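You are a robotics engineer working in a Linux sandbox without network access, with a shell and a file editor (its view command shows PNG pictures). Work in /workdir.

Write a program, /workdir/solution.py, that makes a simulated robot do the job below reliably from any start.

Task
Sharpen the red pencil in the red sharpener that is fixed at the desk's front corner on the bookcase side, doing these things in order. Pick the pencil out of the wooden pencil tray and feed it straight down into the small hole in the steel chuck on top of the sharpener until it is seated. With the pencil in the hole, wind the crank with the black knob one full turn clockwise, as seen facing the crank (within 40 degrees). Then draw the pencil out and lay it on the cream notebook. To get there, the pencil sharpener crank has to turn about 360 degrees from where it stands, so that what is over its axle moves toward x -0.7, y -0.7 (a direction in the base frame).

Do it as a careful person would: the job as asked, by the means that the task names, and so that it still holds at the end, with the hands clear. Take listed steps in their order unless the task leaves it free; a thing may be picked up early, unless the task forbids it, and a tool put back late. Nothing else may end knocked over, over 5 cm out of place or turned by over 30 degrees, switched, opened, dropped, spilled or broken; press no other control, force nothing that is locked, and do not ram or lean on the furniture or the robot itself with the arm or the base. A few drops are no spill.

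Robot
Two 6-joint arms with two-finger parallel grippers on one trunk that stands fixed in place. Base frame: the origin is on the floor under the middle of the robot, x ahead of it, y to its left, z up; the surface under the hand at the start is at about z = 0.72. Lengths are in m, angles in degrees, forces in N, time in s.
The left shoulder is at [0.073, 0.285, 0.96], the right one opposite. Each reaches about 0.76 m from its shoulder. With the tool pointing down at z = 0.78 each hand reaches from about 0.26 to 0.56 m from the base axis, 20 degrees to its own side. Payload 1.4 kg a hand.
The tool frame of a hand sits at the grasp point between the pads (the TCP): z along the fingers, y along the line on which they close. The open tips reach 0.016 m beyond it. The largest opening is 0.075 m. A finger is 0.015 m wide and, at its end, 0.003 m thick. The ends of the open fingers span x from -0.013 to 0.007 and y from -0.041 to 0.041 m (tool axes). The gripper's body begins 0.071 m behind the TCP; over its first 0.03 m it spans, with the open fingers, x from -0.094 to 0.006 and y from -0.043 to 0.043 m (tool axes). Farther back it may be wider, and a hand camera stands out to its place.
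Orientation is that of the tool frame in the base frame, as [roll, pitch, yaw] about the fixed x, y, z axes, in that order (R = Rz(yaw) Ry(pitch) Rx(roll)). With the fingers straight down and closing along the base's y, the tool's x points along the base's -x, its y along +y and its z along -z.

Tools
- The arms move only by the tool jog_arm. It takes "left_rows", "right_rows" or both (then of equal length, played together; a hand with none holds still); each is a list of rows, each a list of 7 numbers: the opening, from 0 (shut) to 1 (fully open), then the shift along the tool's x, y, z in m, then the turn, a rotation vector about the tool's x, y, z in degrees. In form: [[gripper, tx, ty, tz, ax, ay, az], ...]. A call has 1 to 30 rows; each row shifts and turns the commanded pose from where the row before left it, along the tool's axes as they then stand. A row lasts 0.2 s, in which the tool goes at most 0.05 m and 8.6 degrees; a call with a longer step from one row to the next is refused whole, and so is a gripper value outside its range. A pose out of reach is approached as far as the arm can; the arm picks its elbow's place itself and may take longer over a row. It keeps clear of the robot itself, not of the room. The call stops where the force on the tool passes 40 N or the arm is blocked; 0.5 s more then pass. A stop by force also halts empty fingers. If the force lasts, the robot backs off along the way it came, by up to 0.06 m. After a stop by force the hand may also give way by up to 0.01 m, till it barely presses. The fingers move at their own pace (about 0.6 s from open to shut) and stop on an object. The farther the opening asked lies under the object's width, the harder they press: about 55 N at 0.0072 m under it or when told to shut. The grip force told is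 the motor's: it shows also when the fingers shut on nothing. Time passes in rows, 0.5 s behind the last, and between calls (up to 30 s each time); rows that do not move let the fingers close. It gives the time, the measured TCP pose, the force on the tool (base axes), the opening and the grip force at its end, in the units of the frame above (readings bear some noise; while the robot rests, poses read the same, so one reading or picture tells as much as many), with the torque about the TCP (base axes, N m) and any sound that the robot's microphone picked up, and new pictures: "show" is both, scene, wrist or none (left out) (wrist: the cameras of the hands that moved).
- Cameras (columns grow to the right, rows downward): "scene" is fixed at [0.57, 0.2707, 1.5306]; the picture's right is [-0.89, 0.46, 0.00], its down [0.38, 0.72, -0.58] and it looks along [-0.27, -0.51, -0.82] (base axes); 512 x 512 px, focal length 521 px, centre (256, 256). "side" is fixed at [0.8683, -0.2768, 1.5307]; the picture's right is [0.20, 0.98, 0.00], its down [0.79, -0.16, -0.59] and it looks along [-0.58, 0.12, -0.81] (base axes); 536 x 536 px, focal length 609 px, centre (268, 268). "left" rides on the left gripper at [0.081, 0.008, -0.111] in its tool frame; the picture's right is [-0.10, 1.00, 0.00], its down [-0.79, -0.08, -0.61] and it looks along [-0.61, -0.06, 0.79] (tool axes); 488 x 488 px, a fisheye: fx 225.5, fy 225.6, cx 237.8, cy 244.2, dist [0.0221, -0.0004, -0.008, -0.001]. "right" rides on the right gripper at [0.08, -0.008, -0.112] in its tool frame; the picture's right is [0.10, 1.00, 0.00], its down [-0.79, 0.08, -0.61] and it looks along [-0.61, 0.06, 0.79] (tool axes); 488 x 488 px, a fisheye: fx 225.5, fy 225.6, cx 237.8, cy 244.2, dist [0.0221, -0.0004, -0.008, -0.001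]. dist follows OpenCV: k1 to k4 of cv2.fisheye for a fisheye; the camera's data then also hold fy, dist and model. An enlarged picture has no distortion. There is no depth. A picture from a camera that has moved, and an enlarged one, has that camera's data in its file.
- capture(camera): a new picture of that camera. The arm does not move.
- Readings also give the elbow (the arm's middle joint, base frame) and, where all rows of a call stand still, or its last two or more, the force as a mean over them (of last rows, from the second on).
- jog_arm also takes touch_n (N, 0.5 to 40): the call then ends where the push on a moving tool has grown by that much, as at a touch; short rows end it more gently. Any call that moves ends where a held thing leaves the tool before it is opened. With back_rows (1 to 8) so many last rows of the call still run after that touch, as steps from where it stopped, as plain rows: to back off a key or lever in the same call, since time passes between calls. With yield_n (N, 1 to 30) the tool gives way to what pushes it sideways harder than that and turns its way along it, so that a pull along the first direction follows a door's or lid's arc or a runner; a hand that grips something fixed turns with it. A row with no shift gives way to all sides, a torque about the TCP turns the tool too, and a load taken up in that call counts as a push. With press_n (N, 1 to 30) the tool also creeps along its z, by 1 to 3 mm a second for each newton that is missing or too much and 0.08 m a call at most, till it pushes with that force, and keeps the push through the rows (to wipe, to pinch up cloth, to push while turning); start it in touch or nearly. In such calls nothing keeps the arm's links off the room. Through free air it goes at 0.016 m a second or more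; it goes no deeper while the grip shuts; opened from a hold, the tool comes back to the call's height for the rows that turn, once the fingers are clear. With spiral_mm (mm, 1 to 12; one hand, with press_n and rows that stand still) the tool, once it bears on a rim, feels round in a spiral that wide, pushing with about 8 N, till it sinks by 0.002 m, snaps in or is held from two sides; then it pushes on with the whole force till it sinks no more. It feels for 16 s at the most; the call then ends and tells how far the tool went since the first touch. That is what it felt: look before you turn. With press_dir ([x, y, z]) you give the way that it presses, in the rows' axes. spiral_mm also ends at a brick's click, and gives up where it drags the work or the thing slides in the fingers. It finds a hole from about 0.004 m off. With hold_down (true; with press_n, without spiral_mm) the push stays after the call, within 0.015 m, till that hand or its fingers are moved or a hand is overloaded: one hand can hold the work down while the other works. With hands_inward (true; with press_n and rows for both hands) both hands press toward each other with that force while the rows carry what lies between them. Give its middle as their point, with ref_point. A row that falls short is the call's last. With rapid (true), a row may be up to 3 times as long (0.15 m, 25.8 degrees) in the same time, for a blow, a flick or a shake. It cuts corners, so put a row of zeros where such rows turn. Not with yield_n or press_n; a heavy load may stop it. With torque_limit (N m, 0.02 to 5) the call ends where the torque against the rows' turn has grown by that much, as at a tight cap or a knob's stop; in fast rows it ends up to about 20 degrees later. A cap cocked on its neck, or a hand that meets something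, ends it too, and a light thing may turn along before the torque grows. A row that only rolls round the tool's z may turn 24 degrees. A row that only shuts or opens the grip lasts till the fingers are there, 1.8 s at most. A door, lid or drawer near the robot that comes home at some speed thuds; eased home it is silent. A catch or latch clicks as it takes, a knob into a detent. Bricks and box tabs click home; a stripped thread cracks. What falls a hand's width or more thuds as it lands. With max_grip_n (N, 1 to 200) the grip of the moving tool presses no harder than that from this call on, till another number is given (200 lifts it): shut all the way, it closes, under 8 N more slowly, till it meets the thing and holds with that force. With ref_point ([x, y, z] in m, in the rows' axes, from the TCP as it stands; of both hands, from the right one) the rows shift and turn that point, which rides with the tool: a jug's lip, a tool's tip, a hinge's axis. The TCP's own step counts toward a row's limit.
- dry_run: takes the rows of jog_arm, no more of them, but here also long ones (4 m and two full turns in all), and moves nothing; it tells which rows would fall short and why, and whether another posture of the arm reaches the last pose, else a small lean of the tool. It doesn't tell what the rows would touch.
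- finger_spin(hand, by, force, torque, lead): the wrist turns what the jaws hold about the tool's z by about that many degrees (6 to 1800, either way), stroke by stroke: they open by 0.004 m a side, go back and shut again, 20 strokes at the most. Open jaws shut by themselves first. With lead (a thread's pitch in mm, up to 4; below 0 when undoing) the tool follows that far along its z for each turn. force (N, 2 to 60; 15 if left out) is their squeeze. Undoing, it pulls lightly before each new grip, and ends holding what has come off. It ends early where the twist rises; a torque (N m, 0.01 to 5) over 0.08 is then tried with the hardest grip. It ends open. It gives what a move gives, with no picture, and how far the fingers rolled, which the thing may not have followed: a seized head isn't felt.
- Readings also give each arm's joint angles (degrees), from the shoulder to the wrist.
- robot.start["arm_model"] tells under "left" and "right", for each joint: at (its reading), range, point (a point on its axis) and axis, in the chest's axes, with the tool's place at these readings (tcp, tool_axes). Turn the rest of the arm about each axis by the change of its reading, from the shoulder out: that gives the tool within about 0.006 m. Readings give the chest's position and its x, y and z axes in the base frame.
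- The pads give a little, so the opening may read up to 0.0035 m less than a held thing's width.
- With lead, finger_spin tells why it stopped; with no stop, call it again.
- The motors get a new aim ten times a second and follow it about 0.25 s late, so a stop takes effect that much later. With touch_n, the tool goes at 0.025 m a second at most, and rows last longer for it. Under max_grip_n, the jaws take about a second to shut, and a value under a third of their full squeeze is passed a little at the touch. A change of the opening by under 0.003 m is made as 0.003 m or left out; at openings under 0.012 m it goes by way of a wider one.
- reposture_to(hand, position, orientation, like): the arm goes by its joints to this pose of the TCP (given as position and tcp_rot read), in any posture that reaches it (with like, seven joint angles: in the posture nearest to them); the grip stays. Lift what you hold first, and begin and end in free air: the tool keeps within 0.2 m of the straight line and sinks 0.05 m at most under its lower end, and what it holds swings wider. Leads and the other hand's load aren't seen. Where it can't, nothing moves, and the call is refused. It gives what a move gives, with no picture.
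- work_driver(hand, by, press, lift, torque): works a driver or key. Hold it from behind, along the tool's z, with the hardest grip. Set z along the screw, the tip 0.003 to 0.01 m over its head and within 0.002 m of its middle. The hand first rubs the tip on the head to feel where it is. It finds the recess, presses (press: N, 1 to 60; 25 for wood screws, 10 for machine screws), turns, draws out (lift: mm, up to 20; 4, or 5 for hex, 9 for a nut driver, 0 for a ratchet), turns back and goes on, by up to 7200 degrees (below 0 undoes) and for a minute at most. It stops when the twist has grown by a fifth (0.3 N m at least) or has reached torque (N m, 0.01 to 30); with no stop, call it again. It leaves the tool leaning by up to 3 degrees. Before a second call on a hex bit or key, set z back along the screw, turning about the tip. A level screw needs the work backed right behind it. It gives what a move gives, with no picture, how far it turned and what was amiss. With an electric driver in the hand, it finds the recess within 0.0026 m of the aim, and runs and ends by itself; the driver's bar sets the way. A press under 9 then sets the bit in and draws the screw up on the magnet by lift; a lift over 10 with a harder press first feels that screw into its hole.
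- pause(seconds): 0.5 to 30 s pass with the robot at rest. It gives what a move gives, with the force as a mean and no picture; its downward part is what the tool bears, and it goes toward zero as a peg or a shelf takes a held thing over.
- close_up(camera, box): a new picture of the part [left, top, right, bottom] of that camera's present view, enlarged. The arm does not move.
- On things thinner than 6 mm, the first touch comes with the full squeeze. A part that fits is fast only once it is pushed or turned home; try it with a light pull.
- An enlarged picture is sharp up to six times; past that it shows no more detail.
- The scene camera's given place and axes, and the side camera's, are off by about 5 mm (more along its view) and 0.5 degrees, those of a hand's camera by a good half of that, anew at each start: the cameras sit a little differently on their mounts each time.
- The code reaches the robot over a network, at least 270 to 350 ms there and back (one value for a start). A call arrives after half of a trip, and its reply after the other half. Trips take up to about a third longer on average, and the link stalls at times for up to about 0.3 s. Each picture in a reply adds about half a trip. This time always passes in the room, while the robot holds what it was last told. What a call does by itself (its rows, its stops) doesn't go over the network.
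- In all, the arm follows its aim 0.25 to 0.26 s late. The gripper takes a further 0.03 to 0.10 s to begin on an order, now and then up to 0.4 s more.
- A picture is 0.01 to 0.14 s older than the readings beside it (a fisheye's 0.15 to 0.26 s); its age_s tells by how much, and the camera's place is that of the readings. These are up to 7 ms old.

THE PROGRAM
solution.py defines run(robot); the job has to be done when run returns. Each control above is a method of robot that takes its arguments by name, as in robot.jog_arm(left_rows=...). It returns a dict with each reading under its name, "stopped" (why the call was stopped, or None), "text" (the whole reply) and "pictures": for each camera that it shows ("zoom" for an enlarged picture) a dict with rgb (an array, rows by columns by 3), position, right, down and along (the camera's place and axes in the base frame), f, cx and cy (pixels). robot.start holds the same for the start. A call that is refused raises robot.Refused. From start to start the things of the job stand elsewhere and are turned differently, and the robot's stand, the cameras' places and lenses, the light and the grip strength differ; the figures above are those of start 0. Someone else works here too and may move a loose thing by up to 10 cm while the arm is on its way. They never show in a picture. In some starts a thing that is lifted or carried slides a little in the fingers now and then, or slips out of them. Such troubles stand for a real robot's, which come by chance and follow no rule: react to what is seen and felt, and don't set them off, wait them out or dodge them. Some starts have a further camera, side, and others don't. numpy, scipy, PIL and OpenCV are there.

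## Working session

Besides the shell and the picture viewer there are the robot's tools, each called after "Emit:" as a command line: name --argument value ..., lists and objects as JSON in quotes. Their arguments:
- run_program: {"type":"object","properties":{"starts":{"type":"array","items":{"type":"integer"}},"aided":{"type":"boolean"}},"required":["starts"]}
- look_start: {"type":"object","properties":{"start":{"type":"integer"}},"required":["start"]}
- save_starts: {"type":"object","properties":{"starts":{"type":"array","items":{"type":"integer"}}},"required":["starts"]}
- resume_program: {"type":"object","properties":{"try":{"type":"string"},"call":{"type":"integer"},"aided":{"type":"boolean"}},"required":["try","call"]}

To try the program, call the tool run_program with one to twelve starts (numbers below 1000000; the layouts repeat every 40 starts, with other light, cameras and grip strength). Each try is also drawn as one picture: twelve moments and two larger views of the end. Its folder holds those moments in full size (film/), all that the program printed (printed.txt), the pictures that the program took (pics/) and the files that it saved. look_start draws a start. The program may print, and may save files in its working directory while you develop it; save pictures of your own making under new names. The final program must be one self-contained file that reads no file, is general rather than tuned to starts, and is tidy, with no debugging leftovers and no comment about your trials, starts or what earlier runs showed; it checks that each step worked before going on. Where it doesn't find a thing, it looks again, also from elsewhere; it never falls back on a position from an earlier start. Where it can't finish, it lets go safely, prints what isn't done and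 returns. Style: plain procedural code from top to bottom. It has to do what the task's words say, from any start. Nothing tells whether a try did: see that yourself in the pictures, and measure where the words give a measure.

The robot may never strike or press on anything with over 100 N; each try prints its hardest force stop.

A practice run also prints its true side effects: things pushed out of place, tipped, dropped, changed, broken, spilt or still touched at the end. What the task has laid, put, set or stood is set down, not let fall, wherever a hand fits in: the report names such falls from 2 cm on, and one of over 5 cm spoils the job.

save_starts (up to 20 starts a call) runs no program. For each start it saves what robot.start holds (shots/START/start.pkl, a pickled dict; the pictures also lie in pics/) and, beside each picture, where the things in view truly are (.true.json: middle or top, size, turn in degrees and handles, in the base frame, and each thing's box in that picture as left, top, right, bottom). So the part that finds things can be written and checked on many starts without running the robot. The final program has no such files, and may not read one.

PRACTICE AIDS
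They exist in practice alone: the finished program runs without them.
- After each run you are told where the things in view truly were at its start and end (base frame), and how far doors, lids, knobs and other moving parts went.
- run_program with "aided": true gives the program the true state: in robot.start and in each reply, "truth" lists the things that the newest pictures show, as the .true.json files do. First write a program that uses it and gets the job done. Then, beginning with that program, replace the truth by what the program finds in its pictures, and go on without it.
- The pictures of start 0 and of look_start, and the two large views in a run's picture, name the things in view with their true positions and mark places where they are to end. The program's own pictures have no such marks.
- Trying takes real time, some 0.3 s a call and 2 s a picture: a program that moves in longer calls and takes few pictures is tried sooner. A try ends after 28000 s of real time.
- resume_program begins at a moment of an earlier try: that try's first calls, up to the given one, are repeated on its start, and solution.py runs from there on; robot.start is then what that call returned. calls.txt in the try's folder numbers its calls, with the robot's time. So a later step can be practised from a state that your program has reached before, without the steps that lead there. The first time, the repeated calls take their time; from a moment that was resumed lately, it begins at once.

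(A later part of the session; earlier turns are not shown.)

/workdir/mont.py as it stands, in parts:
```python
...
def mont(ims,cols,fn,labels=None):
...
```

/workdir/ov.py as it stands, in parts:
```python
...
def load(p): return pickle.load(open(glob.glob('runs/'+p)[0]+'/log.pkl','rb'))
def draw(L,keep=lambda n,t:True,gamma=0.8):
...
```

```bash
cd /workdir && cat p4_steps.py; cat p9_dev.py; cat ov.py
```

```text
# ----------------------------------------------------------------- picking and laying down

def above(rig, place, direction):
    """A pose from which the right hand's camera sees all of a thing that lies there."""
    for lean in (0, 10, 20, 30, 40):
        for heading in (direction, ALONG):
            tool = frame(heading, -UP) @ turn(TOOL_Y, -lean)
            position = flat(place) - heading * (0.02 - 0.005 * lean) + UP * 0.89
            if reaches(rig, "right", position, tool):
                return position, tool
    raise RuntimeError("the right hand cannot look from there")


def locate_pencil(rig):
    """Find the lying pencil, and end with the right hand above it."""
    for camera in views(rig):
        pencil = spot_lying_pencil(rig, camera, DESK_MIDDLE, DESK_REACH)
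        for _ in range(3):
            if pencil is None:
                break
            middle = pencil[0] - PENCIL_LENGTH / 2 * pencil[1]
            rise(rig, "right")
            move(rig, "right", *above(rig, middle, pencil[1] * np.sign(pencil[1] @ ALONG)))
            pencil = spot_lying_pencil(rig, look(rig, "right"), middle, 0.13)
            if pencil and np.linalg.norm(pencil[0] - PENCIL_LENGTH / 2 * pencil[1] - middle) < 0.04:
                return pencil
    raise RuntimeError("the pencil is not to be seen")


def picking_tilt(rig, spot, direction):
    """How the right hand leans and rolls from straight down to reach a spot of the pencil."""
    for roll, lean in itertools.product((0, 10, -10, 20, -20), (20, 25, 30, 35, 40, 10, 0)):
        tilt = turn(TOOL_X, roll) @ turn(TOOL_Y, -lean)
        tool = frame(direction, -UP) @ tilt
        if all(reaches(rig, "right", spot + UP * height - tool @ FINGERTIP, tool) for height in (-0.01, 0.04)):
            return tilt
    return None


def pick_up(rig):
    """Pick the lying pencil up with the right fingertips."""
    grip(rig, "right", 1.0)
    point, direction = locate_pencil(rig)
    spot = point - PICK_HOLD * direction
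    tilt = picking_tilt(rig, spot, direction)
    if tilt is None:
        raise RuntimeError("the pencil is out of reach")
    rig["opening"]["right"] = 0.23
    for height, within in ((0.045, 0.005), (0.018, 0.0015), (0.015, 0.001), (0.015, 0.001)):
        tool = frame(direction, -UP) @ tilt
        move(rig, "right", spot + UP * height - tool @ FINGERTIP, tool, within)
        camera = enlarge(rig, look(rig, "right"), [spot + 0.06 * direction, spot - 0.03 * direction])
        bar = find_red_bar(camera, spot + 0.01 * direction, direction, np.cross(UP, direction),
                           0.015, np.arange(-8, 9), 0.05)
        ends = bar and trace_shaft(camera, *bar, UP)
        if ends is None or np.linalg.norm(ends[0] + CONE_LENGTH * direction - point) > 0.025:
            raise RuntimeError("the pencil is no longer where it was")
        direction = unit(ends[0] - ends[1])
        point = ends[0] + CONE_LENGTH * direction
        spot = point - PICK_HOLD * direction
        position, tool = pose(rig, "right")
        if height < 0.02 and abs((position + tool @ FINGERTIP - spot) @ np.cross(UP, direction)) < 0.0015:
            break
    if not move(rig, "right", spot - 0.025 * UP - tool @ FINGERTIP, tool, pace=0.003, touch_n=6):
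        raise RuntimeError("the fingertips found nothing under the pencil")
    position, tool = pose(rig, "right")
    take_pencil(rig, "right", position + tool @ FINGERTIP + 0.003 * UP + PICK_HOLD * direction, direction)
    shift(rig, "right", 0.04 * UP, pace=0.01)
    rise(rig, "right")


def put_down(rig, middle, directions):
    """Set the held pencil down with its middle there, in the first direction that the arm allows."""
    side, chuck = rig["holder"], rig["hole"]
    for roll, direction in itertools.product((0, 10, -10, 20, -20, 30, -30), directions):
        like = frame(direction, -UP) @ turn(TOOL_X, roll)
        position, tool = carrying_pose(rig, middle + PENCIL_LENGTH / 2 * direction, direction, like)
        body = position + np.outer(np.linspace(-0.07, 0.09, 5), tool[:, 0]) - 0.09 * tool[:, 2]
        if (np.linalg.norm(flat(body - chuck), axis=1).min() > 0.09
                and all(reaches(rig, side, position + UP * height, tool) for height in (0.0, 0.05))):
            break
    else:
        raise RuntimeError("the place for the pencil is out of reach")
    move(rig, side, flat(position) + UP * max(pose(rig, side)[0][2] - 0.03, position[2] + 0.05), tool)
    move(rig, side, position + 0.025 * UP, tool, 0.004)
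    if not move(rig, side, position - 0.025 * UP, tool, pace=0.003, touch_n=5):
        raise RuntimeError("the pencil found nothing to rest on")
    grip(rig, side, 0.3)
    shift(rig, side, 0.04 * UP, pace=0.01)
    rise(rig, side)


# ------------------------------------------------------------------------------- feeding

def hand_over(rig):
    """Pass the pencil from the right hand to the left, which takes it near its rear end."""
    like = frame(ALONG, -UP)
    move(rig, "right", *carrying_pose(rig, MEETING + PICK_HOLD * ALONG, ALONG, like), 0.005)
    look(rig, "right")
    point, direction = held_pencil(rig)
    inward = -facing(FRONT, 25)[:, 2]
    rig["opening"]["left"] = 0.7
    for distance, within in ((0.08, 0.01), (0.03, 0.004), (0.0, 0.002)):
        tool = frame(direction, unit(-inward + direction * (direction @ inward))) @ turn(TOOL_Y, 30)
        move(rig, "left", point - FEED_HOLD * direction - distance * tool[:, 2], tool, within)
        if distance:
            ends = spot_held_shaft(look(rig, "left"), point - 0.1 * direction, direction, 0.07)
            if ends is None:
                raise RuntimeError("the left hand does not see the pencil")
            direction = unit(ends[0] - ends[1])
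            point = ends[1] + PENCIL_LENGTH * direction
    take_pencil(rig, "left", point, direction)
    grip(rig, "right", 0.4)
    back_off(rig, "right", 0.07)


def watch_chuck(rig):
    """Bring the right hand's camera to look down on the chuck, and find the hole in its view."""
    side = turn(UP, 15) @ ALONG
    tool = facing(side, 48)
    rig["opening"]["right"] = 1.0
    move(rig, "right", rig["hole"] + 0.23 * side + 0.18 * UP - tool @ LENS, tool)
    camera = look(rig, "right")
    hole = find_hole(enlarge(rig, camera, [rig["hole"] + 0.04 * UP, rig["hole"] - 0.04 * UP]), rig["hole"], 0.03)
    if hole is None:
        rig["hole"] = None
        raise RuntimeError("the right hand does not see the hole")
    rig["hole"] = hole
    return camera


def aim_pencil(rig, cameras, holes):
    """Measure the pencil in the left hand against the hole. Returns how far off its point is.

    Each hand's camera sees the pencil beside the hole, so its own place hardly matters.
    """
    point, direction = held_pencil(rig)
    normals, offsets, rays = [], [], []
    for name, camera in cameras.items():
        guess = point + holes[name] - holes["left"]
        camera = enlarge(rig, camera, [holes[name] - 0.02 * UP, guess - 0.07 * direction])
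        ends = spot_held_shaft(camera, guess - 0.045 * direction, direction, 0.05)
        if name == "left":
            holes[name] = find_hole(camera, holes[name], 0.015)
        if ends is None or holes[name] is None:
            raise RuntimeError(f"the {name} hand does not see the pencil and the hole")
        normals.append(unit(np.cross(*(ends - camera["position"]))))
        offsets.append(normals[-1] @ (ends[0] - holes[name]))
        rays.append((camera["position"] - holes[name], ends[0] - camera["position"]))
    direction = unit(np.cross(*normals))
    direction *= -np.sign(direction[2])
    foot = np.linalg.solve(normals + [UP], offsets + [0.0])
    runs = [np.linalg.lstsq(np.column_stack([direction, -ray]), lens - foot, rcond=None)[0][0] for lens, ray in rays]
    offset = foot + (np.mean(runs) + CONE_LENGTH) * direction
    note_pencil(rig, holes["left"] + offset, direction)
    return np.linalg.norm(flat(offset))


def insert(rig):
    """Feed the pencil in the left hand straight down into the hole, and let go of it."""
    like = facing(FRONT, 30)
    move(rig, "left", *carrying_pose(rig, rig["hole"] + 0.05 * UP, -UP, like))
    cameras = {"right": watch_chuck(rig)}
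    holes = {"right": rig["hole"], "left": rig["hole"]}
    for height, within in ((0.03, 0.004), (0.018, 0.001), (0.014, 0.0007), (0.012, 0.0007), (0.012, 0.0007)):
        move(rig, "left", *carrying_pose(rig, holes["left"] + height * UP, -UP, like), within)
        cameras["left"] = look(rig, "left")
        if aim_pencil(rig, cameras, holes) < 0.001 and height < 0.02:
            break
    rig["hole by left"] = holes["left"]
    for height in (0.005, -0.004, -0.015, -HOLE_DEPTH - 0.025):
        position, tool = carrying_pose(rig, holes["left"] + height * UP, -UP, like)
        if move(rig, "left", position, tool, 0.0015 if height > 0 else 0.015, pace=0.003, touch_n=8):
            break
    if abs(CHUCK_Z - HOLE_DEPTH - held_pencil(rig)[0][2]) > 0.008:
        raise RuntimeError("the pencil did not seat")
    grip(rig, "left", 0.5)
    shift(rig, "left", 0.09 * FRONT, pace=0.015)


def pencil_stands(rig, camera):
    """Whether the right hand's camera sees the pencil stand seated in the chuck."""
    ends = spot_held_shaft(camera, rig["hole"] + 0.05 * UP, -UP, 0.07)
    return ends is not None and abs(ends[1][2] - (CHUCK_Z - HOLE_DEPTH + PENCIL_LENGTH)) < 0.012


def feed_pencil(rig):
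    if rig["hole"] is None:
        rig["hole"] = next((hole for hole in map(find_sharpener, views(rig)) if hole is not None), None)
        if rig["hole"] is None:
            raise RuntimeError("the sharpener is not to be seen")
    if rig["holder"] is None:
        pick_up(rig)
    if rig["holder"] == "right":
        hand_over(rig)
    insert(rig)
    if not pencil_stands(rig, look(rig, "right")):
        raise RuntimeError("the pencil does not stand in the chuck")


# ------------------------------------------------------------------------------ cranking

def spoke(angle):
    """From the axle to the knob, at an angle that grows clockwise as seen facing the crank."""
    return CRANK_RADIUS * turn(FRONT, -angle) @ ALONG


def spot_knob(rig, axle):
    """Look at the crank from the front. Returns the crank's angle and where the knob is."""
    rig["opening"]["left"] = 1.0
    move(rig, "left", axle + 0.065 * FRONT + 0.07 * UP, facing(FRONT, 30))
    camera = enlarge(rig, look(rig, "left"), [axle + 1.5 * spoke(angle) for angle in range(0, 360, 90)])
    knob = find_knob(camera, axle)
    if knob is None:
        raise RuntimeError("the knob is not to be seen")
    return np.degrees(np.arctan2((axle - knob) @ UP, (knob - axle) @ ALONG)), knob


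def stroke(rig, knob, angle, sweep):
    """Take the knob and carry it round by up to half a turn, the hand rolling with it."""
    for pitch in (25, 30, 35, 40):
        poses = [(knob - spoke(angle) + spoke(angle + done), facing(FRONT, pitch) @ turn(TOOL_Z, done - sweep / 2))
                 for done in np.linspace(0, sweep, 31)]
        if all(reaches(rig, "left", *step) for step in poses[::10]):
            break
    position, tool = poses[0]
    rig["opening"]["left"] = 0.65
    move(rig, "left", position - 0.06 * tool[:, 2], tool, 0.006)
    move(rig, "left", position, tool, 0.002, pace=0.012)
    grip(rig, "left", 0, max_grip_n=10)
    if abs(rig["left_gripper_width"] - 2 * KNOB_RADIUS) < 0.006:
        follow(rig, "left", poses)
    grip(rig, "left", 0.8, max_grip_n=200)
    back_off(rig, "left", 0.06)


def wind_crank(rig):
    axle = flat(rig["hole by left"]) + UP * AXLE_Z + KNOB_OUT * FRONT
    for _ in range(6):
        angle, knob = spot_knob(rig, axle)
        rig["turned"] += (angle - rig.get("angle", angle) + 90) % 360 - 90
        rig["angle"] = angle
        if rig["turned"] > 345:
            return
        stroke(rig, knob, angle, min(360 - rig["turned"], 185))
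    raise RuntimeError("the crank does not come round")


# ---------------------------------------------------------------- drawing out and laying

def draw_out(rig):
    """Take the standing pencil with the right hand and lift it clear of the chuck."""
    spot = rig["hole"] + (DRAW_HOLD - HOLE_DEPTH) * UP
    for pitch in (0, 5, 10, 15, 20):
        tool = facing(ALONG, pitch)
        if reaches(rig, "right", spot - tool @ [0, 0, 0.06], tool):
            break
    rig["opening"]["right"] = 0.5
    move(rig, "right", spot - tool @ [0, 0, 0.06], tool, 0.005)
    ends = spot_held_shaft(look(rig, "right"), spot - 0.02 * UP, -UP, 0.06)
    if ends is None:
        raise RuntimeError("the right hand does not see the pencil")
    direction = unit(ends[0] - ends[1])
    spot = ends[0] + direction * (spot - ends[0])[2] / direction[2]
    move(rig, "right", spot - tool @ [0, 0, 0.007], tool, 0.002, pace=0.012)
    take_pencil(rig, "right", spot + DRAW_HOLD * direction, direction)
    position, tool = pose(rig, "right")
    for height in (0.02, 0.04, 0.07):
        move(rig, "right", position + height * UP, tool, pace=0.005)


def locate_book(rig):
    """Find the notebook, and end with the right hand above it. Also returns that hand's picture."""
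    for camera in views(rig):
        book = find_book(camera, DESK_MIDDLE, DESK_REACH)
        for _ in range(3):
            if book is None:
                break
            guess = book[0]
            move(rig, "right", *above(rig, guess, ALONG))
            camera = look(rig, "right")
            book = find_book(camera, guess, 0.12)
            if book and np.linalg.norm(book[0] - guess) < 0.04:
                return book[0], book[1], camera
    raise RuntimeError("the notebook is not to be seen")


def lay_pencil(rig):
    if rig["holder"] is None:
        if pencil_stands(rig, watch_chuck(rig)):
            draw_out(rig)
        else:
            pick_up(rig)
    middle, long_side, _ = locate_book(rig)
    directions = [sign * turn(UP, angle) @ long_side for angle in (30, -30, 15, -15, 0, 45, -45) for sign in (1, -1)]
    put_down(rig, middle + 0.004 * UP, [direction for direction in directions if direction @ ALONG > -0.1])
    rig["opening"]["right"] = 1.0
    middle, long_side, camera = locate_book(rig)
    pencil = spot_lying_pencil(rig, camera, middle, 0.1)
    if pencil is None:
        raise RuntimeError("the pencil is not to be seen on the notebook")
    offset = pencil[0] - PENCIL_LENGTH / 2 * pencil[1] - middle
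    if abs(offset @ long_side) > 0.035 or abs(offset @ np.cross(UP, long_side)) > 0.03:
        raise RuntimeError("the pencil lies off the notebook's middle")


# ------------------------------------------------------------------------------- the job

def set_up(robot):
    rig = dict(robot.start, robot=robot, holder=None, hole=None, turned=0.0, error={}, mount={}, opening={})
    rig["fixed"] = [name for name in ("scene", "side") if name in robot.start["pictures"]]
    for side in ("left", "right"):
        rig["error"][side], rig["opening"][side] = np.eye(3), 1.0
        camera = camera_of(robot.start["pictures"][side])
        rig["mount"][side] = mount_error(camera, *pose(rig, side))
        rig["error"][side] = orientation_error(camera)
    return rig


def get_clear(rig):
    """After trouble: take both hands away from what they were doing."""
    for side in ("right", "left"):
        if rig["holder"] == side:
            shift(rig, side, 0.05 * UP, pace=0.01)
        else:
            grip(rig, side, min(1.0, rig[side + "_gripper_width"] / 0.075 + 0.15), max_grip_n=200)
            back_off(rig, side, 0.05)


def run(robot):
    rig = set_up(robot)
    tasks = [("feeding the pencil into the sharpener", feed_pencil),
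             ("winding the crank", wind_crank),
             ("laying the pencil on the notebook", lay_pencil)]
    while tasks:
        name, task = tasks[0]
        for _ in range(2):
            try:
                task(rig)
                break
            except (RuntimeError, robot.Refused) as trouble:
                print(f"Trouble with {name}: {trouble}.")
                get_clear(rig)
        else:
            print("Not done: " + ", ".join(name for name, _ in tasks) + ".")
            return
        tasks.pop(0)
    print("Done: the pencil is sharpened and lies on the notebook.")


# ---- development only
import pickle, time as _time, traceback
np.set_printoptions(precision=4, suppress=True, linewidth=200)
_LOG = []; _S = {'depth': 0, 'truth': {}, 'rig': None}
def _fmt(x):
    if isinstance(x, dict): return '<%s>' % x.get('name', 'd')
    if isinstance(x, (tuple, list)): return '(' + ' '.join(_fmt(y) for y in x) + ')'
    if isinstance(x, np.ndarray): return np.array2string(x.round(4), separator=',').replace('\n', '').replace(' ', '') if x.size < 8 else '<arr>'
    if isinstance(x, (float, np.floating)): return '%.4g' % x
    return str(x)
def _say(*a): print('%6.1f' % _S.get('t', 0), '  ' * _S['depth'], *a)
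def _tr(name):
    t = _S['truth'].get(name)
    return '' if t is None else ' '.join(f'{k}={t[k]}' for k in ('centre', 'top', 'yaw', 'tilt', 'foot_top_z', 'now', 'handles') if k in t)
class _Proxy:
    def __init__(self, robot): self.r = robot; self.start = robot.start; self.Refused = robot.Refused; self.note(robot.start)
    def note(self, r):
        seen = set()
        for t in r.get('truth', []) or []:
            if t['name'] not in seen: _S['truth'][t['name']] = t; seen.add(t['name'])
        _S['t'] = r.get('time', _S.get('t', 0)); _S['fresh'] = 'pencil' in seen
    def __getattr__(self, n):
        def call(**k):
            r = getattr(self.r, n)(**k); self.note(r)
            if r.get('stopped') and 'touch_n' not in k or 'reach' in r['text']: _say('!!', r['text'][:260].replace('\n', ' | '))
            return r
        return call
def _wrap(name, show=None, step=False):
    f = globals()[name]
    def g(*a, **k):
        if step: _say('>', name); _S['depth'] += 1
        try: r = f(*a, **k)
        finally:
            if step: _S['depth'] -= 1
        if show: show(name, a, k, r)
        return r
    globals()[name] = g
def _finder(truth):
    def show(name, a, k, r):
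        _LOG.append((name, _S['t'], a, r, dict(_S['truth']))); _say(name, a[0].get('name'), _fmt(r), 'score %.2f' % _S.get('score', 0), '|', _tr(truth))
    return show
def _score(name, a, k, r): _S['score'] = r[0]
def _move(name, a, k, r):
    rig, side, p, R = a[:4]; q, Q = pose(rig, side)
    _say('move', side, _fmt(p), 'err', ((q - p) * 1000).round(1), '%.1fdeg' % np.degrees(Rotation.from_matrix(Q @ R.T).magnitude()), 'touch' if r else '', 'F', rig[side + '_contact_force'], 'w', rig[side + '_gripper_width'], 'q', np.delete(np.round(rig[side + '_joint angles']).astype(int), 2))
def _look(name, a, k, r):
    _LOG.append((name, _S['t'], (r,), None, dict(_S['truth'])))
    if a[1] in a[0]['error']: _say('look', a[1], 'E', Rotation.from_matrix(a[0]['error'][a[1]]).as_rotvec(degrees=True).round(1))
def _plain(name, a, k, r): _say(name, _fmt(r))
def _held(name, a, k, r): _say(name, _fmt(r), 'held', _fmt(held_pencil(a[0])), 'in tool', _fmt(a[0]['held']), '|', _tr('pencil'))
def _grip(name, a, k, r): _say('grip', a[1], a[2], a[0][a[1] + '_gripper_width'], a[0][a[1] + '_finger_force'], a[0][a[1] + '_contact_force'])
_wrap('best_match', _score)
for _n, _t in (('find_hole', 'sharpener hole'), ('find_book', 'stamp book'), ('find_red_bar', 'pencil'), ('trace_shaft', 'pencil'), ('find_knob', 'pencil sharpener crank')): _wrap(_n, _finder(_t))
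_wrap('move', _move); _wrap('look', _look); _wrap('grip', _grip); _wrap('aim_pencil', _held); _wrap('take_pencil', _held)
for _n in ('cone_contrast', 'mount_error', 'pencil_stands', 'spot_knob'): _wrap(_n, _plain)
for _n in ('pick_up', 'put_down', 'hand_over', 'insert', 'stroke', 'draw_out', 'locate_book', 'locate_pencil', 'get_clear', 'wind_crank'): _wrap(_n, step=True)
_run = run
def run(robot):
    try: _run(_Proxy(robot))
    except Exception: print(traceback.format_exc())
    finally: pickle.dump(_LOG, open('log.pkl', 'wb'))
"""python3 ov.py RUNGLOB t0 t1 [names] -> v/a.png"""
import sys,glob,pickle,numpy as np,cv2,mont
import final as F
def load(p): return pickle.load(open(glob.glob('runs/'+p)[0]+'/log.pkl','rb'))
def draw(L,keep=lambda n,t:True,gamma=0.8):
    ims={};
    for name,t,a,r,T in L:
        if not keep(name,t): continue
        cam=a[0];k=id(cam['rgb'])
        if k not in ims: ims[k]=[(255*(cam['rgb']/255.)**gamma).astype(np.uint8),f'{t} {cam.get("name")}']
        im=ims[k][0];px=lambda X:tuple(np.int32(F.to_pixels(cam,np.array(X))*16))
        if r is None:
            if name!='look': ims[k][1]+=' NO:'+name
            continue
        if name=='trace_shaft':
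            for e in r[:2]: cv2.circle(im,px(e),48,(0,255,0),1,cv2.LINE_AA,4)
            cv2.line(im,px(r[0]),px(r[1]),(0,255,0),1,cv2.LINE_AA,4)
        if name=='find_red_bar': cv2.line(im,px(r[0]-.01*r[1]),px(r[0]+.01*r[1]),(0,128,255),1,cv2.LINE_AA,4)
        if name=='find_hole': cv2.polylines(im,[np.array([px(r+.005*(i*F.ALONG+j*F.FRONT)) for i,j in((1,1),(1,-1),(-1,-1),(-1,1))])],True,(0,255,255),1,cv2.LINE_AA,4)
        if name=='find_book': cv2.polylines(im,[np.array([px(r[0]+i*.075*r[1]+j*.055*np.cross(F.UP,r[1])) for i,j in((1,1),(1,-1),(-1,-1),(-1,1))])],True,(0,255,255),1,cv2.LINE_AA,4)
        if name=='find_knob': cv2.polylines(im,[np.array([px(r+.012*F.turn(F.FRONT,q)@F.UP) for q in range(0,360,20)])],True,(0,255,255),1,cv2.LINE_AA,4)
    return list(ims.values())
if __name__=='__main__':
    t0,t1=float(sys.argv[2]),float(sys.argv[3]);names=sys.argv[4:]
    v=draw(load(sys.argv[1]),lambda n,t:t0<=t<=t1 and (any(k in n for k in names) if names else n!='look'))
    print(len(v));mont.mont([a for a,b in v[:12]],4,'v/a.png',[b for a,b in v])
```

View /workdir/start0/pics/000_scene.png

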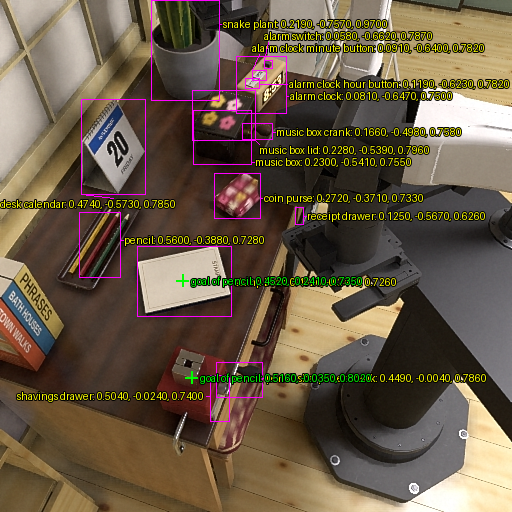

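```bash
cd /workdir && ls runs runs/008_start6 && cut -c1-220 runs/008_start0/printed.txt | head -60; cat mont.py; cat dv.py t5.py
```

```text
runs:
003_start6
004_start6
005_start6
006_start6
007_start6
008_start0
008_start6

runs/008_start6:
calls.txt
film
film.png
log.pkl
pics
printed.txt
solution.py
   0.0  mount_error [-0.0023,0.,-0.0065]
   0.0  mount_error [-0.005,0.0032,0.006]
   0.0  find_hole scene [0.5159,-0.0411,0.842] score 0.92 | top=[0.516, -0.035, 0.802] yaw=-135.0
   0.0  > pick_up
   1.6    grip right 1.0 0.0749 0.0 [-0.3, -0.1, 0.2]
   1.6    > locate_pencil
   1.6      find_red_bar scene ([0.567,-0.3879,0.7275] [-0.7071,-0.7071,0.]) score 0.99 | centre=[0.56, -0.388, 0.728] yaw=-135.0 tilt=90 foot_top_z=[0.724, 0.731]
   1.6      trace_shaft scene [[0.5091,-0.4478,0.7275],[0.6175,-0.3384,0.7275]] score 0.99 | centre=[0.56, -0.388, 0.728] yaw=-135.0 tilt=90 foot_top_z=[0.724, 0.731]
   1.6      cone_contrast 1.19
   1.6      cone_contrast 0.1728
   7.1      move right [0.5348,-0.4218,0.89] err [-1.9 -2.2  4.8] 0.7deg  F [-3.6, 0.3, 0.7] w 0.0749 q [-13  60  34  82  82 -57]
   7.1      look right E [-0.6 -2.4  1. ]
   7.1      find_red_bar right ([0.5701,-0.3751,0.7275] [-0.7071,-0.7071,0.]) score 1.00 | centre=[0.56, -0.388, 0.728] yaw=-135.0 tilt=90 foot_top_z=[0.724, 0.731]
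   7.1      trace_shaft right [[0.5172,-0.4304,0.7275],[0.622,-0.3252,0.7275]] score 1.00 | centre=[0.56, -0.388, 0.728] yaw=-135.0 tilt=90 foot_top_z=[0.724, 0.731]
   7.1      cone_contrast 1.763
   7.1      cone_contrast 0.04426
  13.3    move right [0.5421,-0.4055,0.7892] err [-0.5  1.1 -1. ] 0.4deg  F [-3.5, 0.9, -1.4] w 0.0172 q [-14  57  63  52  73 -56]
  13.3    look right E [-0.9 -1.8  1.3]
  13.3    find_red_bar right ([0.5645,-0.3839,0.7275] [-0.7974,-0.6035,0.]) score 1.00 | centre=[0.56, -0.388, 0.728] yaw=-135.0 tilt=90 foot_top_z=[0.724, 0.731]
  13.3    trace_shaft right [[0.5111,-0.4366,0.7275],[0.5767,-0.3707,0.7275]] score 1.00 | centre=[0.56, -0.388, 0.728] yaw=-135.0 tilt=90 foot_top_z=[0.724, 0.731]
  20.8    move right [0.5359,-0.4116,0.7622] err [-2.6  1.1 -1.8] 0.7deg  F [-4.3, 2.0, 0.1] w 0.0172 q [-15  57  69  45  72 -57]
  20.8    look right E [-0.8 -1.7  0.8]
  20.8    find_red_bar right ([0.5583,-0.39,0.7275] [-0.7973,-0.6036,0.]) score 1.00 | centre=[0.56, -0.388, 0.728] yaw=-135.0 tilt=90 foot_top_z=[0.724, 0.731]
  20.8    trace_shaft right [[0.5156,-0.4311,0.7275],[0.5711,-0.3756,0.7275]] score 1.00 | centre=[0.56, -0.388, 0.728] yaw=-135.0 tilt=90 foot_top_z=[0.724, 0.731]
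  26.2    move right [0.5405,-0.4062,0.7592] err [-0.1  0.1  0.4] 0.1deg  F [-0.4, -0.4, 1.6] w 0.0172 q [-14  58  68  45  73 -57]
  26.2    look right E [-0.8 -1.8  0.9]
  26.2    find_red_bar right ([0.5623,-0.3839,0.7275] [-0.799,-0.6014,0.]) score 1.00 | centre=[0.56, -0.388, 0.728] yaw=-135.0 tilt=90 foot_top_z=[0.724, 0.731]
  26.2    trace_shaft right [[0.5001,-0.4365,0.7275],[0.5773,-0.3706,0.7275]] score 1.00 | centre=[0.56, -0.388, 0.728] yaw=-135.0 tilt=90 foot_top_z=[0.724, 0.731]
  32.6    move right [0.5269,-0.4136,0.7592] err [ 0.2 -0.6  0.5] 0.2deg  F [0.1, -0.9, -1.9] w 0.0172 q [-15  55  74  41  74 -53]
  32.6    look right E [-0.8 -1.7  0.9]
  32.6    find_red_bar right ([0.5531,-0.3973,0.7275] [-0.844,-0.5363,0.]) score 1.00 | centre=[0.559, -0.388, 0.728] yaw=-135.0 tilt=90 foot_top_z=[0.724, 0.731]
  32.6    trace_shaft right [[0.5157,-0.4306,0.7275],[0.5656,-0.3808,0.7275]] score 1.00 | centre=[0.559, -0.388, 0.728] yaw=-135.0 tilt=90 foot_top_z=[0.724, 0.731]
  35.2    move right [0.5406,-0.4057,0.7192] err [-12.   -8.9  40.8] 0.3deg touch F [-0.5, 0.6, 0.8] w 0.0172 q [-15  55  74  41  74 -53]
  36.6    grip right 0 0.0 40.9 [0.5, 0.4, 0.6]
Trouble with feeding the pencil into the sharpener: the right hand missed the pencil.
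  36.6  > get_clear
  37.9    grip right 0.15 0.0109 0.0 [0.0, 0.0, -0.3]
  39.6    move right [0.5153,-0.4257,0.8069] err [-0.8  1.2 -6.9] 0.6deg  F [5.6, -1.3, -1.5] w 0.0109 q [-17  49  75  47  74 -54]
  40.6    grip left 1.0 0.0749 0.1 [1.5, 0.1, 0.0]
  41.9    !! time: 41.9 | left_position: [0.2798, 0.0065, 1.0121] | left_tcp_rot: [-177.6, 2.5, 179.9] | left_contact_force: [-0.9, 1.3, -1.6] | left_torque: [-0.19, -0.16, -0.01] | left_gripper_width: 0.0749 | left_fing
  42.9    !! time: 42.9 | left_position: [0.2802, 0.0067, 1.0122] | left_tcp_rot: [-177.6, 2.5, 179.9] | left_contact_force: [0.2, -0.5, -0.8] | left_torque: [-0.16, -0.19, -0.02] | left_gripper_width: 0.0749 | left_fing
  44.0    !! time: 44.0 | left_position: [0.2797, 0.0065, 1.0122] | left_tcp_rot: [-177.6, 2.5, 179.9] | left_contact_force: [1.3, -1.3, 1.2] | left_torque: [-0.19, -0.15, -0.04] | left_gripper_width: 0.0749 | left_finge
  45.0    !! time: 45.0 | left_position: [0.2799, 0.0067, 1.0122] | left_tcp_rot: [-177.6, 2.4, 179.9] | left_contact_force: [0.8, 0.4, -0.4] | left_torque: [-0.18, -0.21, -0.02] | left_gripper_width: 0.0749 | left_finge
  46.1    !! time: 46.1 | left_position: [0.2793, 0.0073, 1.0109] | left_tcp_rot: [-177.8, 2.3, 179.9] | left_contact_force: [2.4, -1.8, 0.6] | left_torque: [-0.21, -0.18, -0.05] | left_gripper_width: 0.0749 | left_finge
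  47.1    !! time: 47.1 | left_position: [0.279, 0.0072, 1.011] | left_tcp_rot: [-177.8, 2.3, 179.8] | left_contact_force: [2.0, -1.6, -0.3] | left_torque: [-0.21, -0.13, -0.04] | left_gripper_width: 0.0749 | left_finger
Traceback (most recent call last):
  File "solution.py", line 842, in run
    task(rig)
    ~~~~^^^^^
  File "solution.py", line 696, in feed_pencil
    pick_up(rig)
    ~~~~~~~^^^^^
  File "solution.py", line 885, in g
    try: r = f(*a, **k)
             ~^^^^^^^^^
  File "solution.py", line 570, in pick_up
    take_pencil(rig, "right", position + tool @ FINGERTIP + 0.003 * UP + PICK_HOLD * direction, direction)
    ~~~~~~~~~~~^^^^^^^^^^^^^^^^^^^^^^^^^^^^^^^^^^^^^^^^^^^^^^^^^^^^^^^^^^^^^^^^^^^^^^^^^^^^^^^^^^^^^^^^^^^
  File "solution.py", line 885, in g
    try: r = f(*a, **k)
import pickle,sys,numpy as np
from PIL import Image,ImageDraw
def mont(ims,cols,fn,labels=None):
    w=max(i.shape[1] for i in ims);h=max(i.shape[0] for i in ims)
    rows=(len(ims)+cols-1)//cols
    M=Image.new('RGB',(w*cols,h*rows))
    d=ImageDraw.Draw(M)
    for k,i in enumerate(ims):
        M.paste(Image.fromarray(i),((k%cols)*w,(k//cols)*h))
        if labels: d.text(((k%cols)*w+4,(k//cols)*h+4),str(labels[k]),fill=(255,255,0))
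    M.save(fn)
if __name__=='__main__':
    cam=sys.argv[1]; ss=[int(x) for x in sys.argv[3:]]
    mont([pickle.load(open(f'shots/{s}/start.pkl','rb'))['pictures'][cam]['rgb'] for s in ss],4,sys.argv[2],ss)
import pickle,json,glob,numpy as np,cv2,time
np.set_printoptions(precision=2,suppress=True,linewidth=170)
exec(open('p1_head.py').read()+open('p2_find.py').read())
def start(s):
    st=pickle.load(open(f'shots/{s}/start.pkl','rb'));T={}
    for c in ('scene','side','right','left'):
        for t in json.load(open(f'shots/{s}/pics/000_{c}.true.json'))['things']: T.setdefault(t['name'],t)
    return st,T
import dv
from dv import *
bm=dv.best_match;last={}
def bm2(*a):
    r=bm(*a);last['r']=r[0];return r
dv.best_match=bm2
n=lambda x:np.linalg.norm(flat(x))*1000
for s in range(30):
    st,T=start(s);o=f'{s:2d}'
    for c in ('scene','side','right'):
        cam=camera_of(st['pictures'][c]);t0=time.time()
        if c=='right':
            E=orientation_error(cam);p=np.array(st['right_position']);R=Rotation.from_euler('xyz',st['right_tcp_rot'],degrees=True).as_matrix()
            m=mount_error(cam,p,R);cam['position']=p+E@(cam['position']+R@m-p);cam['axes']=E@cam['axes']
        b=find_book(cam,DESK_MIDDLE,DESK_REACH);sb=last['r'];p=find_lying_bar(cam,DESK_MIDDLE,DESK_REACH);sp=last['r']
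        o+=f' | book {sb:.2f} {-1 if b is None else n(b[0]-T["stamp book"]["centre"]):3.0f} pen {sp:.2f} {-1 if p is None else n(p[0]-T["pencil"]["centre"]):3.0f} {-1 if p is None else angle_between(p[1],ALONG):3.0f}'
    print(o)
```

```bash
cd /workdir && python3 ov.py 008_start0 0 40 trace && python3 -c "
from PIL import Image
im=Image.open('v/a.png');print(im.size)"
```

```text
6
(2048, 1024)
```

View /workdir/v/a.png

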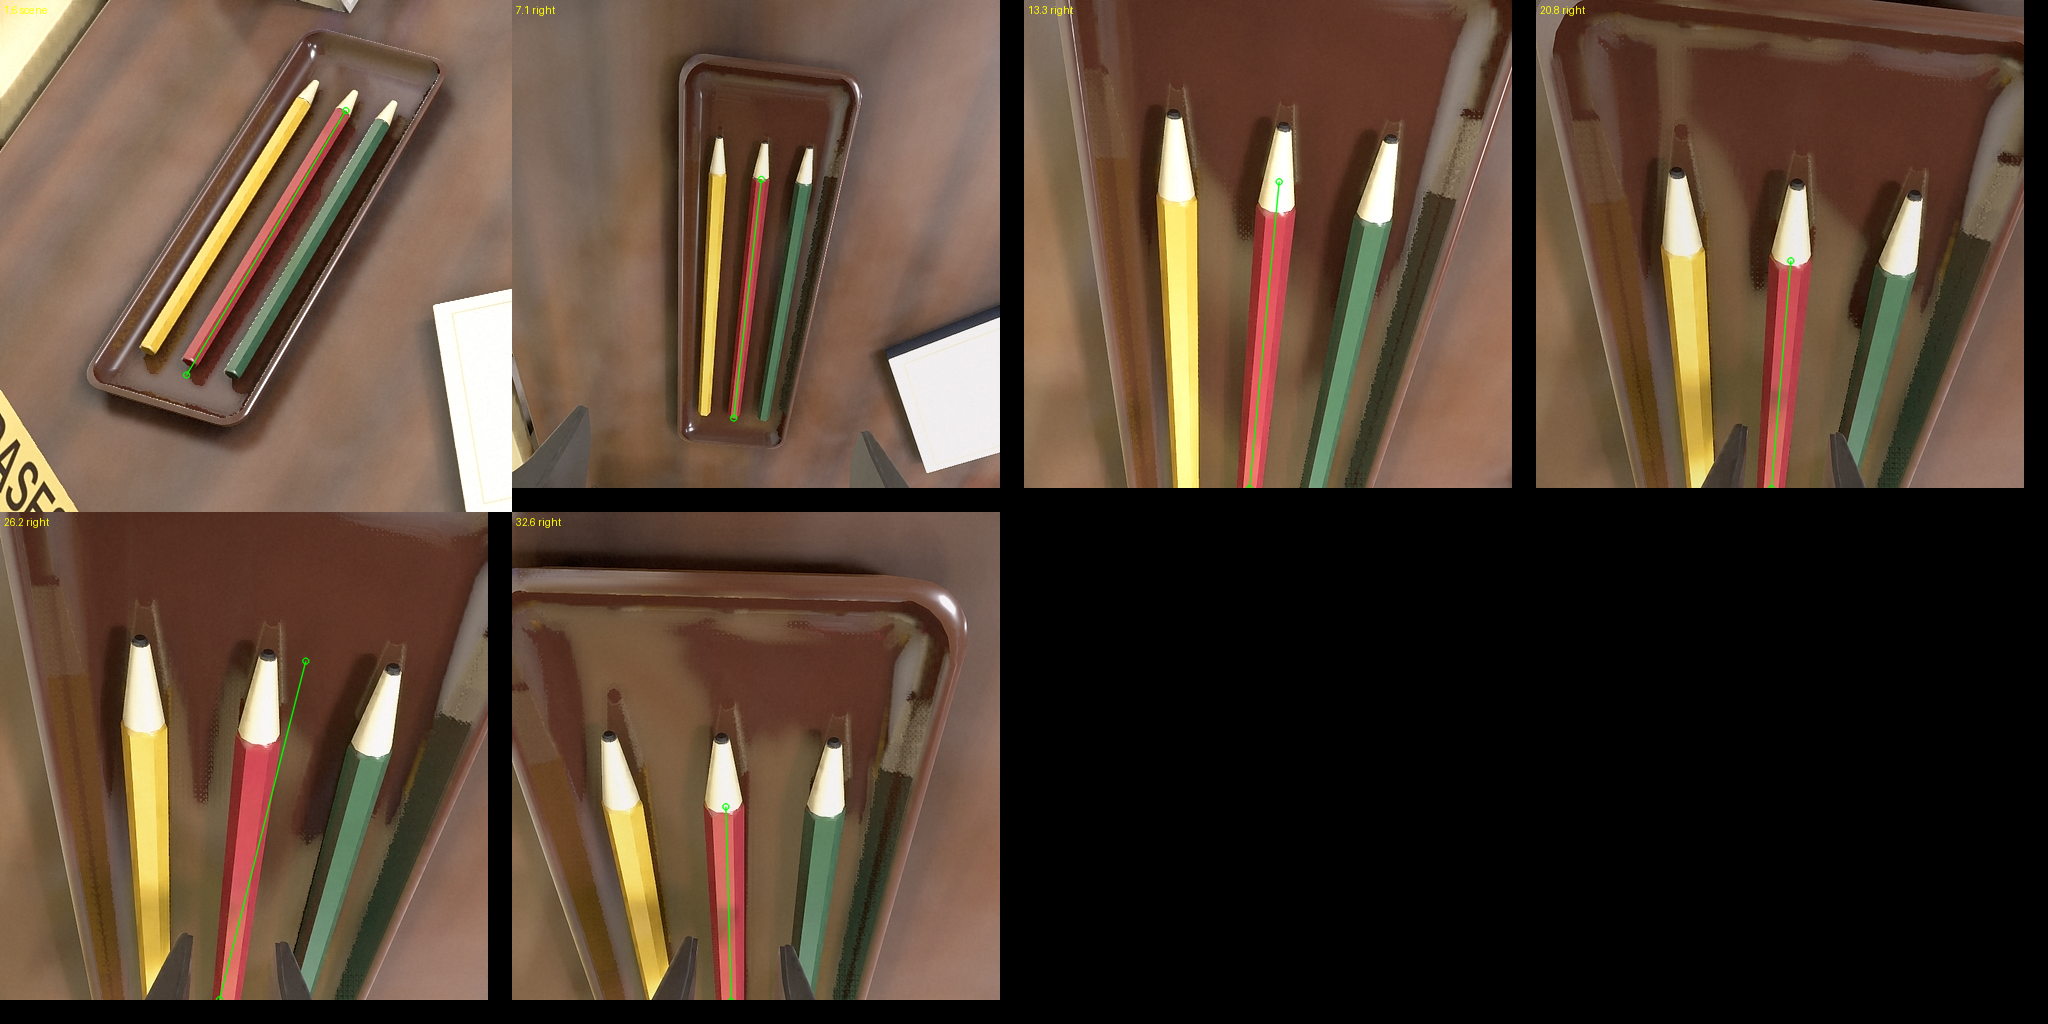

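```bash
cd /workdir && grep -n "draw_out" -A32 runs/008_start6/printed.txt | cut -c1-200 | head -70
```

```text
170: 188.1  > draw_out
171- 191.6    move right [0.4759,0.0058,0.902] err [ 3.1 -0.1  0.9] 0.3deg  F [0.4, -1.0, 4.7] w 0.0374 q [ 32  38 133 -83  78   2]
172- 191.6    look right E [-2.8  0.2 -0.9]
173- 191.6    find_red_bar right ([0.5131,0.053,0.9373] [-0.0258,0.0235,-0.9994]) score 1.00 | centre=[0.514, 0.04, 0.88] yaw=23.0 tilt=5 foot_top_z=[0.802, 0.959]
174- 191.6    trace_shaft right [[0.5166,0.0498,0.8619],[0.5115,0.0544,0.9501]] score 1.00 | centre=[0.514, 0.04, 0.88] yaw=23.0 tilt=5 foot_top_z=[0.802, 0.959]
175- 195.1    move right [0.5093,0.047,0.902] err [-0.5  0.6 -1.2] 0.4deg  F [-2.6, -2.0, 1.4] w 0.0374 q [ 34  43 120 -75  78   2]
176- 196.6    grip right 0 0.0048 50.9 [-2.3, -2.3, 0.5]
177- 196.6    take_pencil None held ([0.52,0.0467,0.8023] [0.0575,-0.0523,-0.997]) in tool ([0.0991,-0.0032,0.0079] [0.9974,-0.0717,0.0089]) | centre=[0.515, 0.036, 0.881] yaw=15.0 tilt=0 foot_top_z=[
178- 198.5    move right [0.5121,0.0442,0.9214] err [  0.7  -0.1 -10.6] 1.0deg  F [2.5, 0.8, -2.4] w 0.0048 q [ 34  40 120 -71  78   2]
179- 200.8    move right [0.5121,0.0442,0.9414] err [-0.4  0.8  0.2] 0.5deg  F [2.5, 0.5, 0.4] w 0.0048 q [ 34  35 120 -67  78   2]
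180- 202.9    move right [0.5121,0.0442,0.9714] err [-3.1  0.7 -3.8] 0.6deg  F [0.5, 0.0, -3.4] w 0.0048 q [ 34  30 120 -62  78   2]
181- 202.9  > locate_book
182- 202.9    find_book scene None score 0.54 | centre=[0.482, -0.178, 0.726] yaw=124.0 tilt=0 foot_top_z=[0.72, 0.732]
183- 202.9    find_book side ([0.4746,-0.1728,0.732] [-0.7986,-0.6018,0.]) score 0.87 | centre=[0.482, -0.178, 0.726] yaw=124.0 tilt=0 foot_top_z=[0.72, 0.732]
184- 208.2    move right [0.4887,-0.1587,0.89] err [ 1.8  5.  10.1] 1.5deg  F [-11.4, -3.4, -2.6] w 0.0048 q [ 20  54  44  80  87 -26]
185- 208.2    look right E [-2.   0.8  2.1]
186- 208.2    find_book right ([0.4824,-0.1782,0.732] [-0.7986,-0.6018,0.]) score 0.87 | centre=[0.482, -0.178, 0.726] yaw=124.0 tilt=0 foot_top_z=[0.72, 0.732]
187- 208.2  > put_down
188- 210.2    move right [0.4941,-0.1607,0.8701] err [ 0.8 -3.  -2.9] 0.5deg  F [7.3, 2.9, 1.1] w 0.0048 q [ 20  54  51  74  89 -40]
189- 212.9    move right [0.4941,-0.1607,0.768] err [ 0.2 -0.1  1.1] 0.2deg  F [0.2, 0.2, 1.6] w 0.0048 q [ 21  59  64  55  89 -40]
190- 214.8    move right [0.4941,-0.1607,0.718] err [-0.1 -0.6 41.8] 0.1deg touch F [0.1, -1.3, 0.0] w 0.0048 q [ 21  60  65  54  89 -40]
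191- 216.0    grip right 0.3 0.0227 0.1 [-2.5, -0.4, -0.9]
192- 218.1    move right [0.4938,-0.1615,0.7995] err [-3.1 -1.6 -7.3] 1.1deg  F [-5.5, -1.4, -1.2] w 0.0227 q [ 21  57  62  60  89 -40]
193- 219.7    move right [0.4651,-0.1695,0.88] err [3.1 0.5 2.2] 0.8deg  F [4.5, 2.1, -1.1] w 0.0227 q [ 21  45  64  70  89 -40]
194- 219.7  > locate_book
195- 219.7    find_book scene None score 0.54 | centre=[0.482, -0.178, 0.726] yaw=124.0 tilt=0 foot_top_z=[0.72, 0.732]
196- 219.7    find_book side ([0.4767,-0.175,0.732] [-0.8387,-0.5446,0.]) score 0.87 | centre=[0.482, -0.178, 0.726] yaw=124.0 tilt=0 foot_top_z=[0.72, 0.732]
197- 222.9    move right [0.4909,-0.1608,0.89] err [-1.8  1.8  8.3] 1.0deg  F [-9.8, -3.6, -2.7] w 0.075 q [ 20  53  46  79  88 -23]
198- 222.9    look right E [-2.1  0.9  2.2]
199- 222.9    find_book right ([0.4834,-0.1742,0.732] [-0.8387,-0.5446,0.]) score 0.92 | centre=[0.482, -0.178, 0.726] yaw=124.0 tilt=0 foot_top_z=[0.72, 0.732]
200- 222.9  find_red_bar right ([0.5019,-0.1533,0.7275] [-0.454,-0.891,0.]) score 1.00 | centre=[0.491, -0.172, 0.736] yaw=-28.0 tilt=90 foot_top_z=[0.73, 0.741]
201- 222.9  trace_shaft right [[0.4617,-0.2263,0.7275],[0.5314,-0.0923,0.7275]] score 1.00 | centre=[0.491, -0.172, 0.736] yaw=-28.0 tilt=90 foot_top_z=[0.73, 0.741]
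202- 222.9  cone_contrast 0.2714
```

```bash
cd /workdir && python3 - <<'E'
import ov,mont
L=ov.load('008_start6')
v=ov.draw(L,lambda n,t:(n=='look' and 186<t<225) )
print([b for a,b in v])
mont.mont([a for a,b in v[:8]],4,'v/a.png',[b for a,b in v])
E
```

```text
['188.1 right', '191.6 right', '202.9 scene', '202.9 side', '208.2 right', '219.7 scene', '219.7 side', '222.9 right']
```

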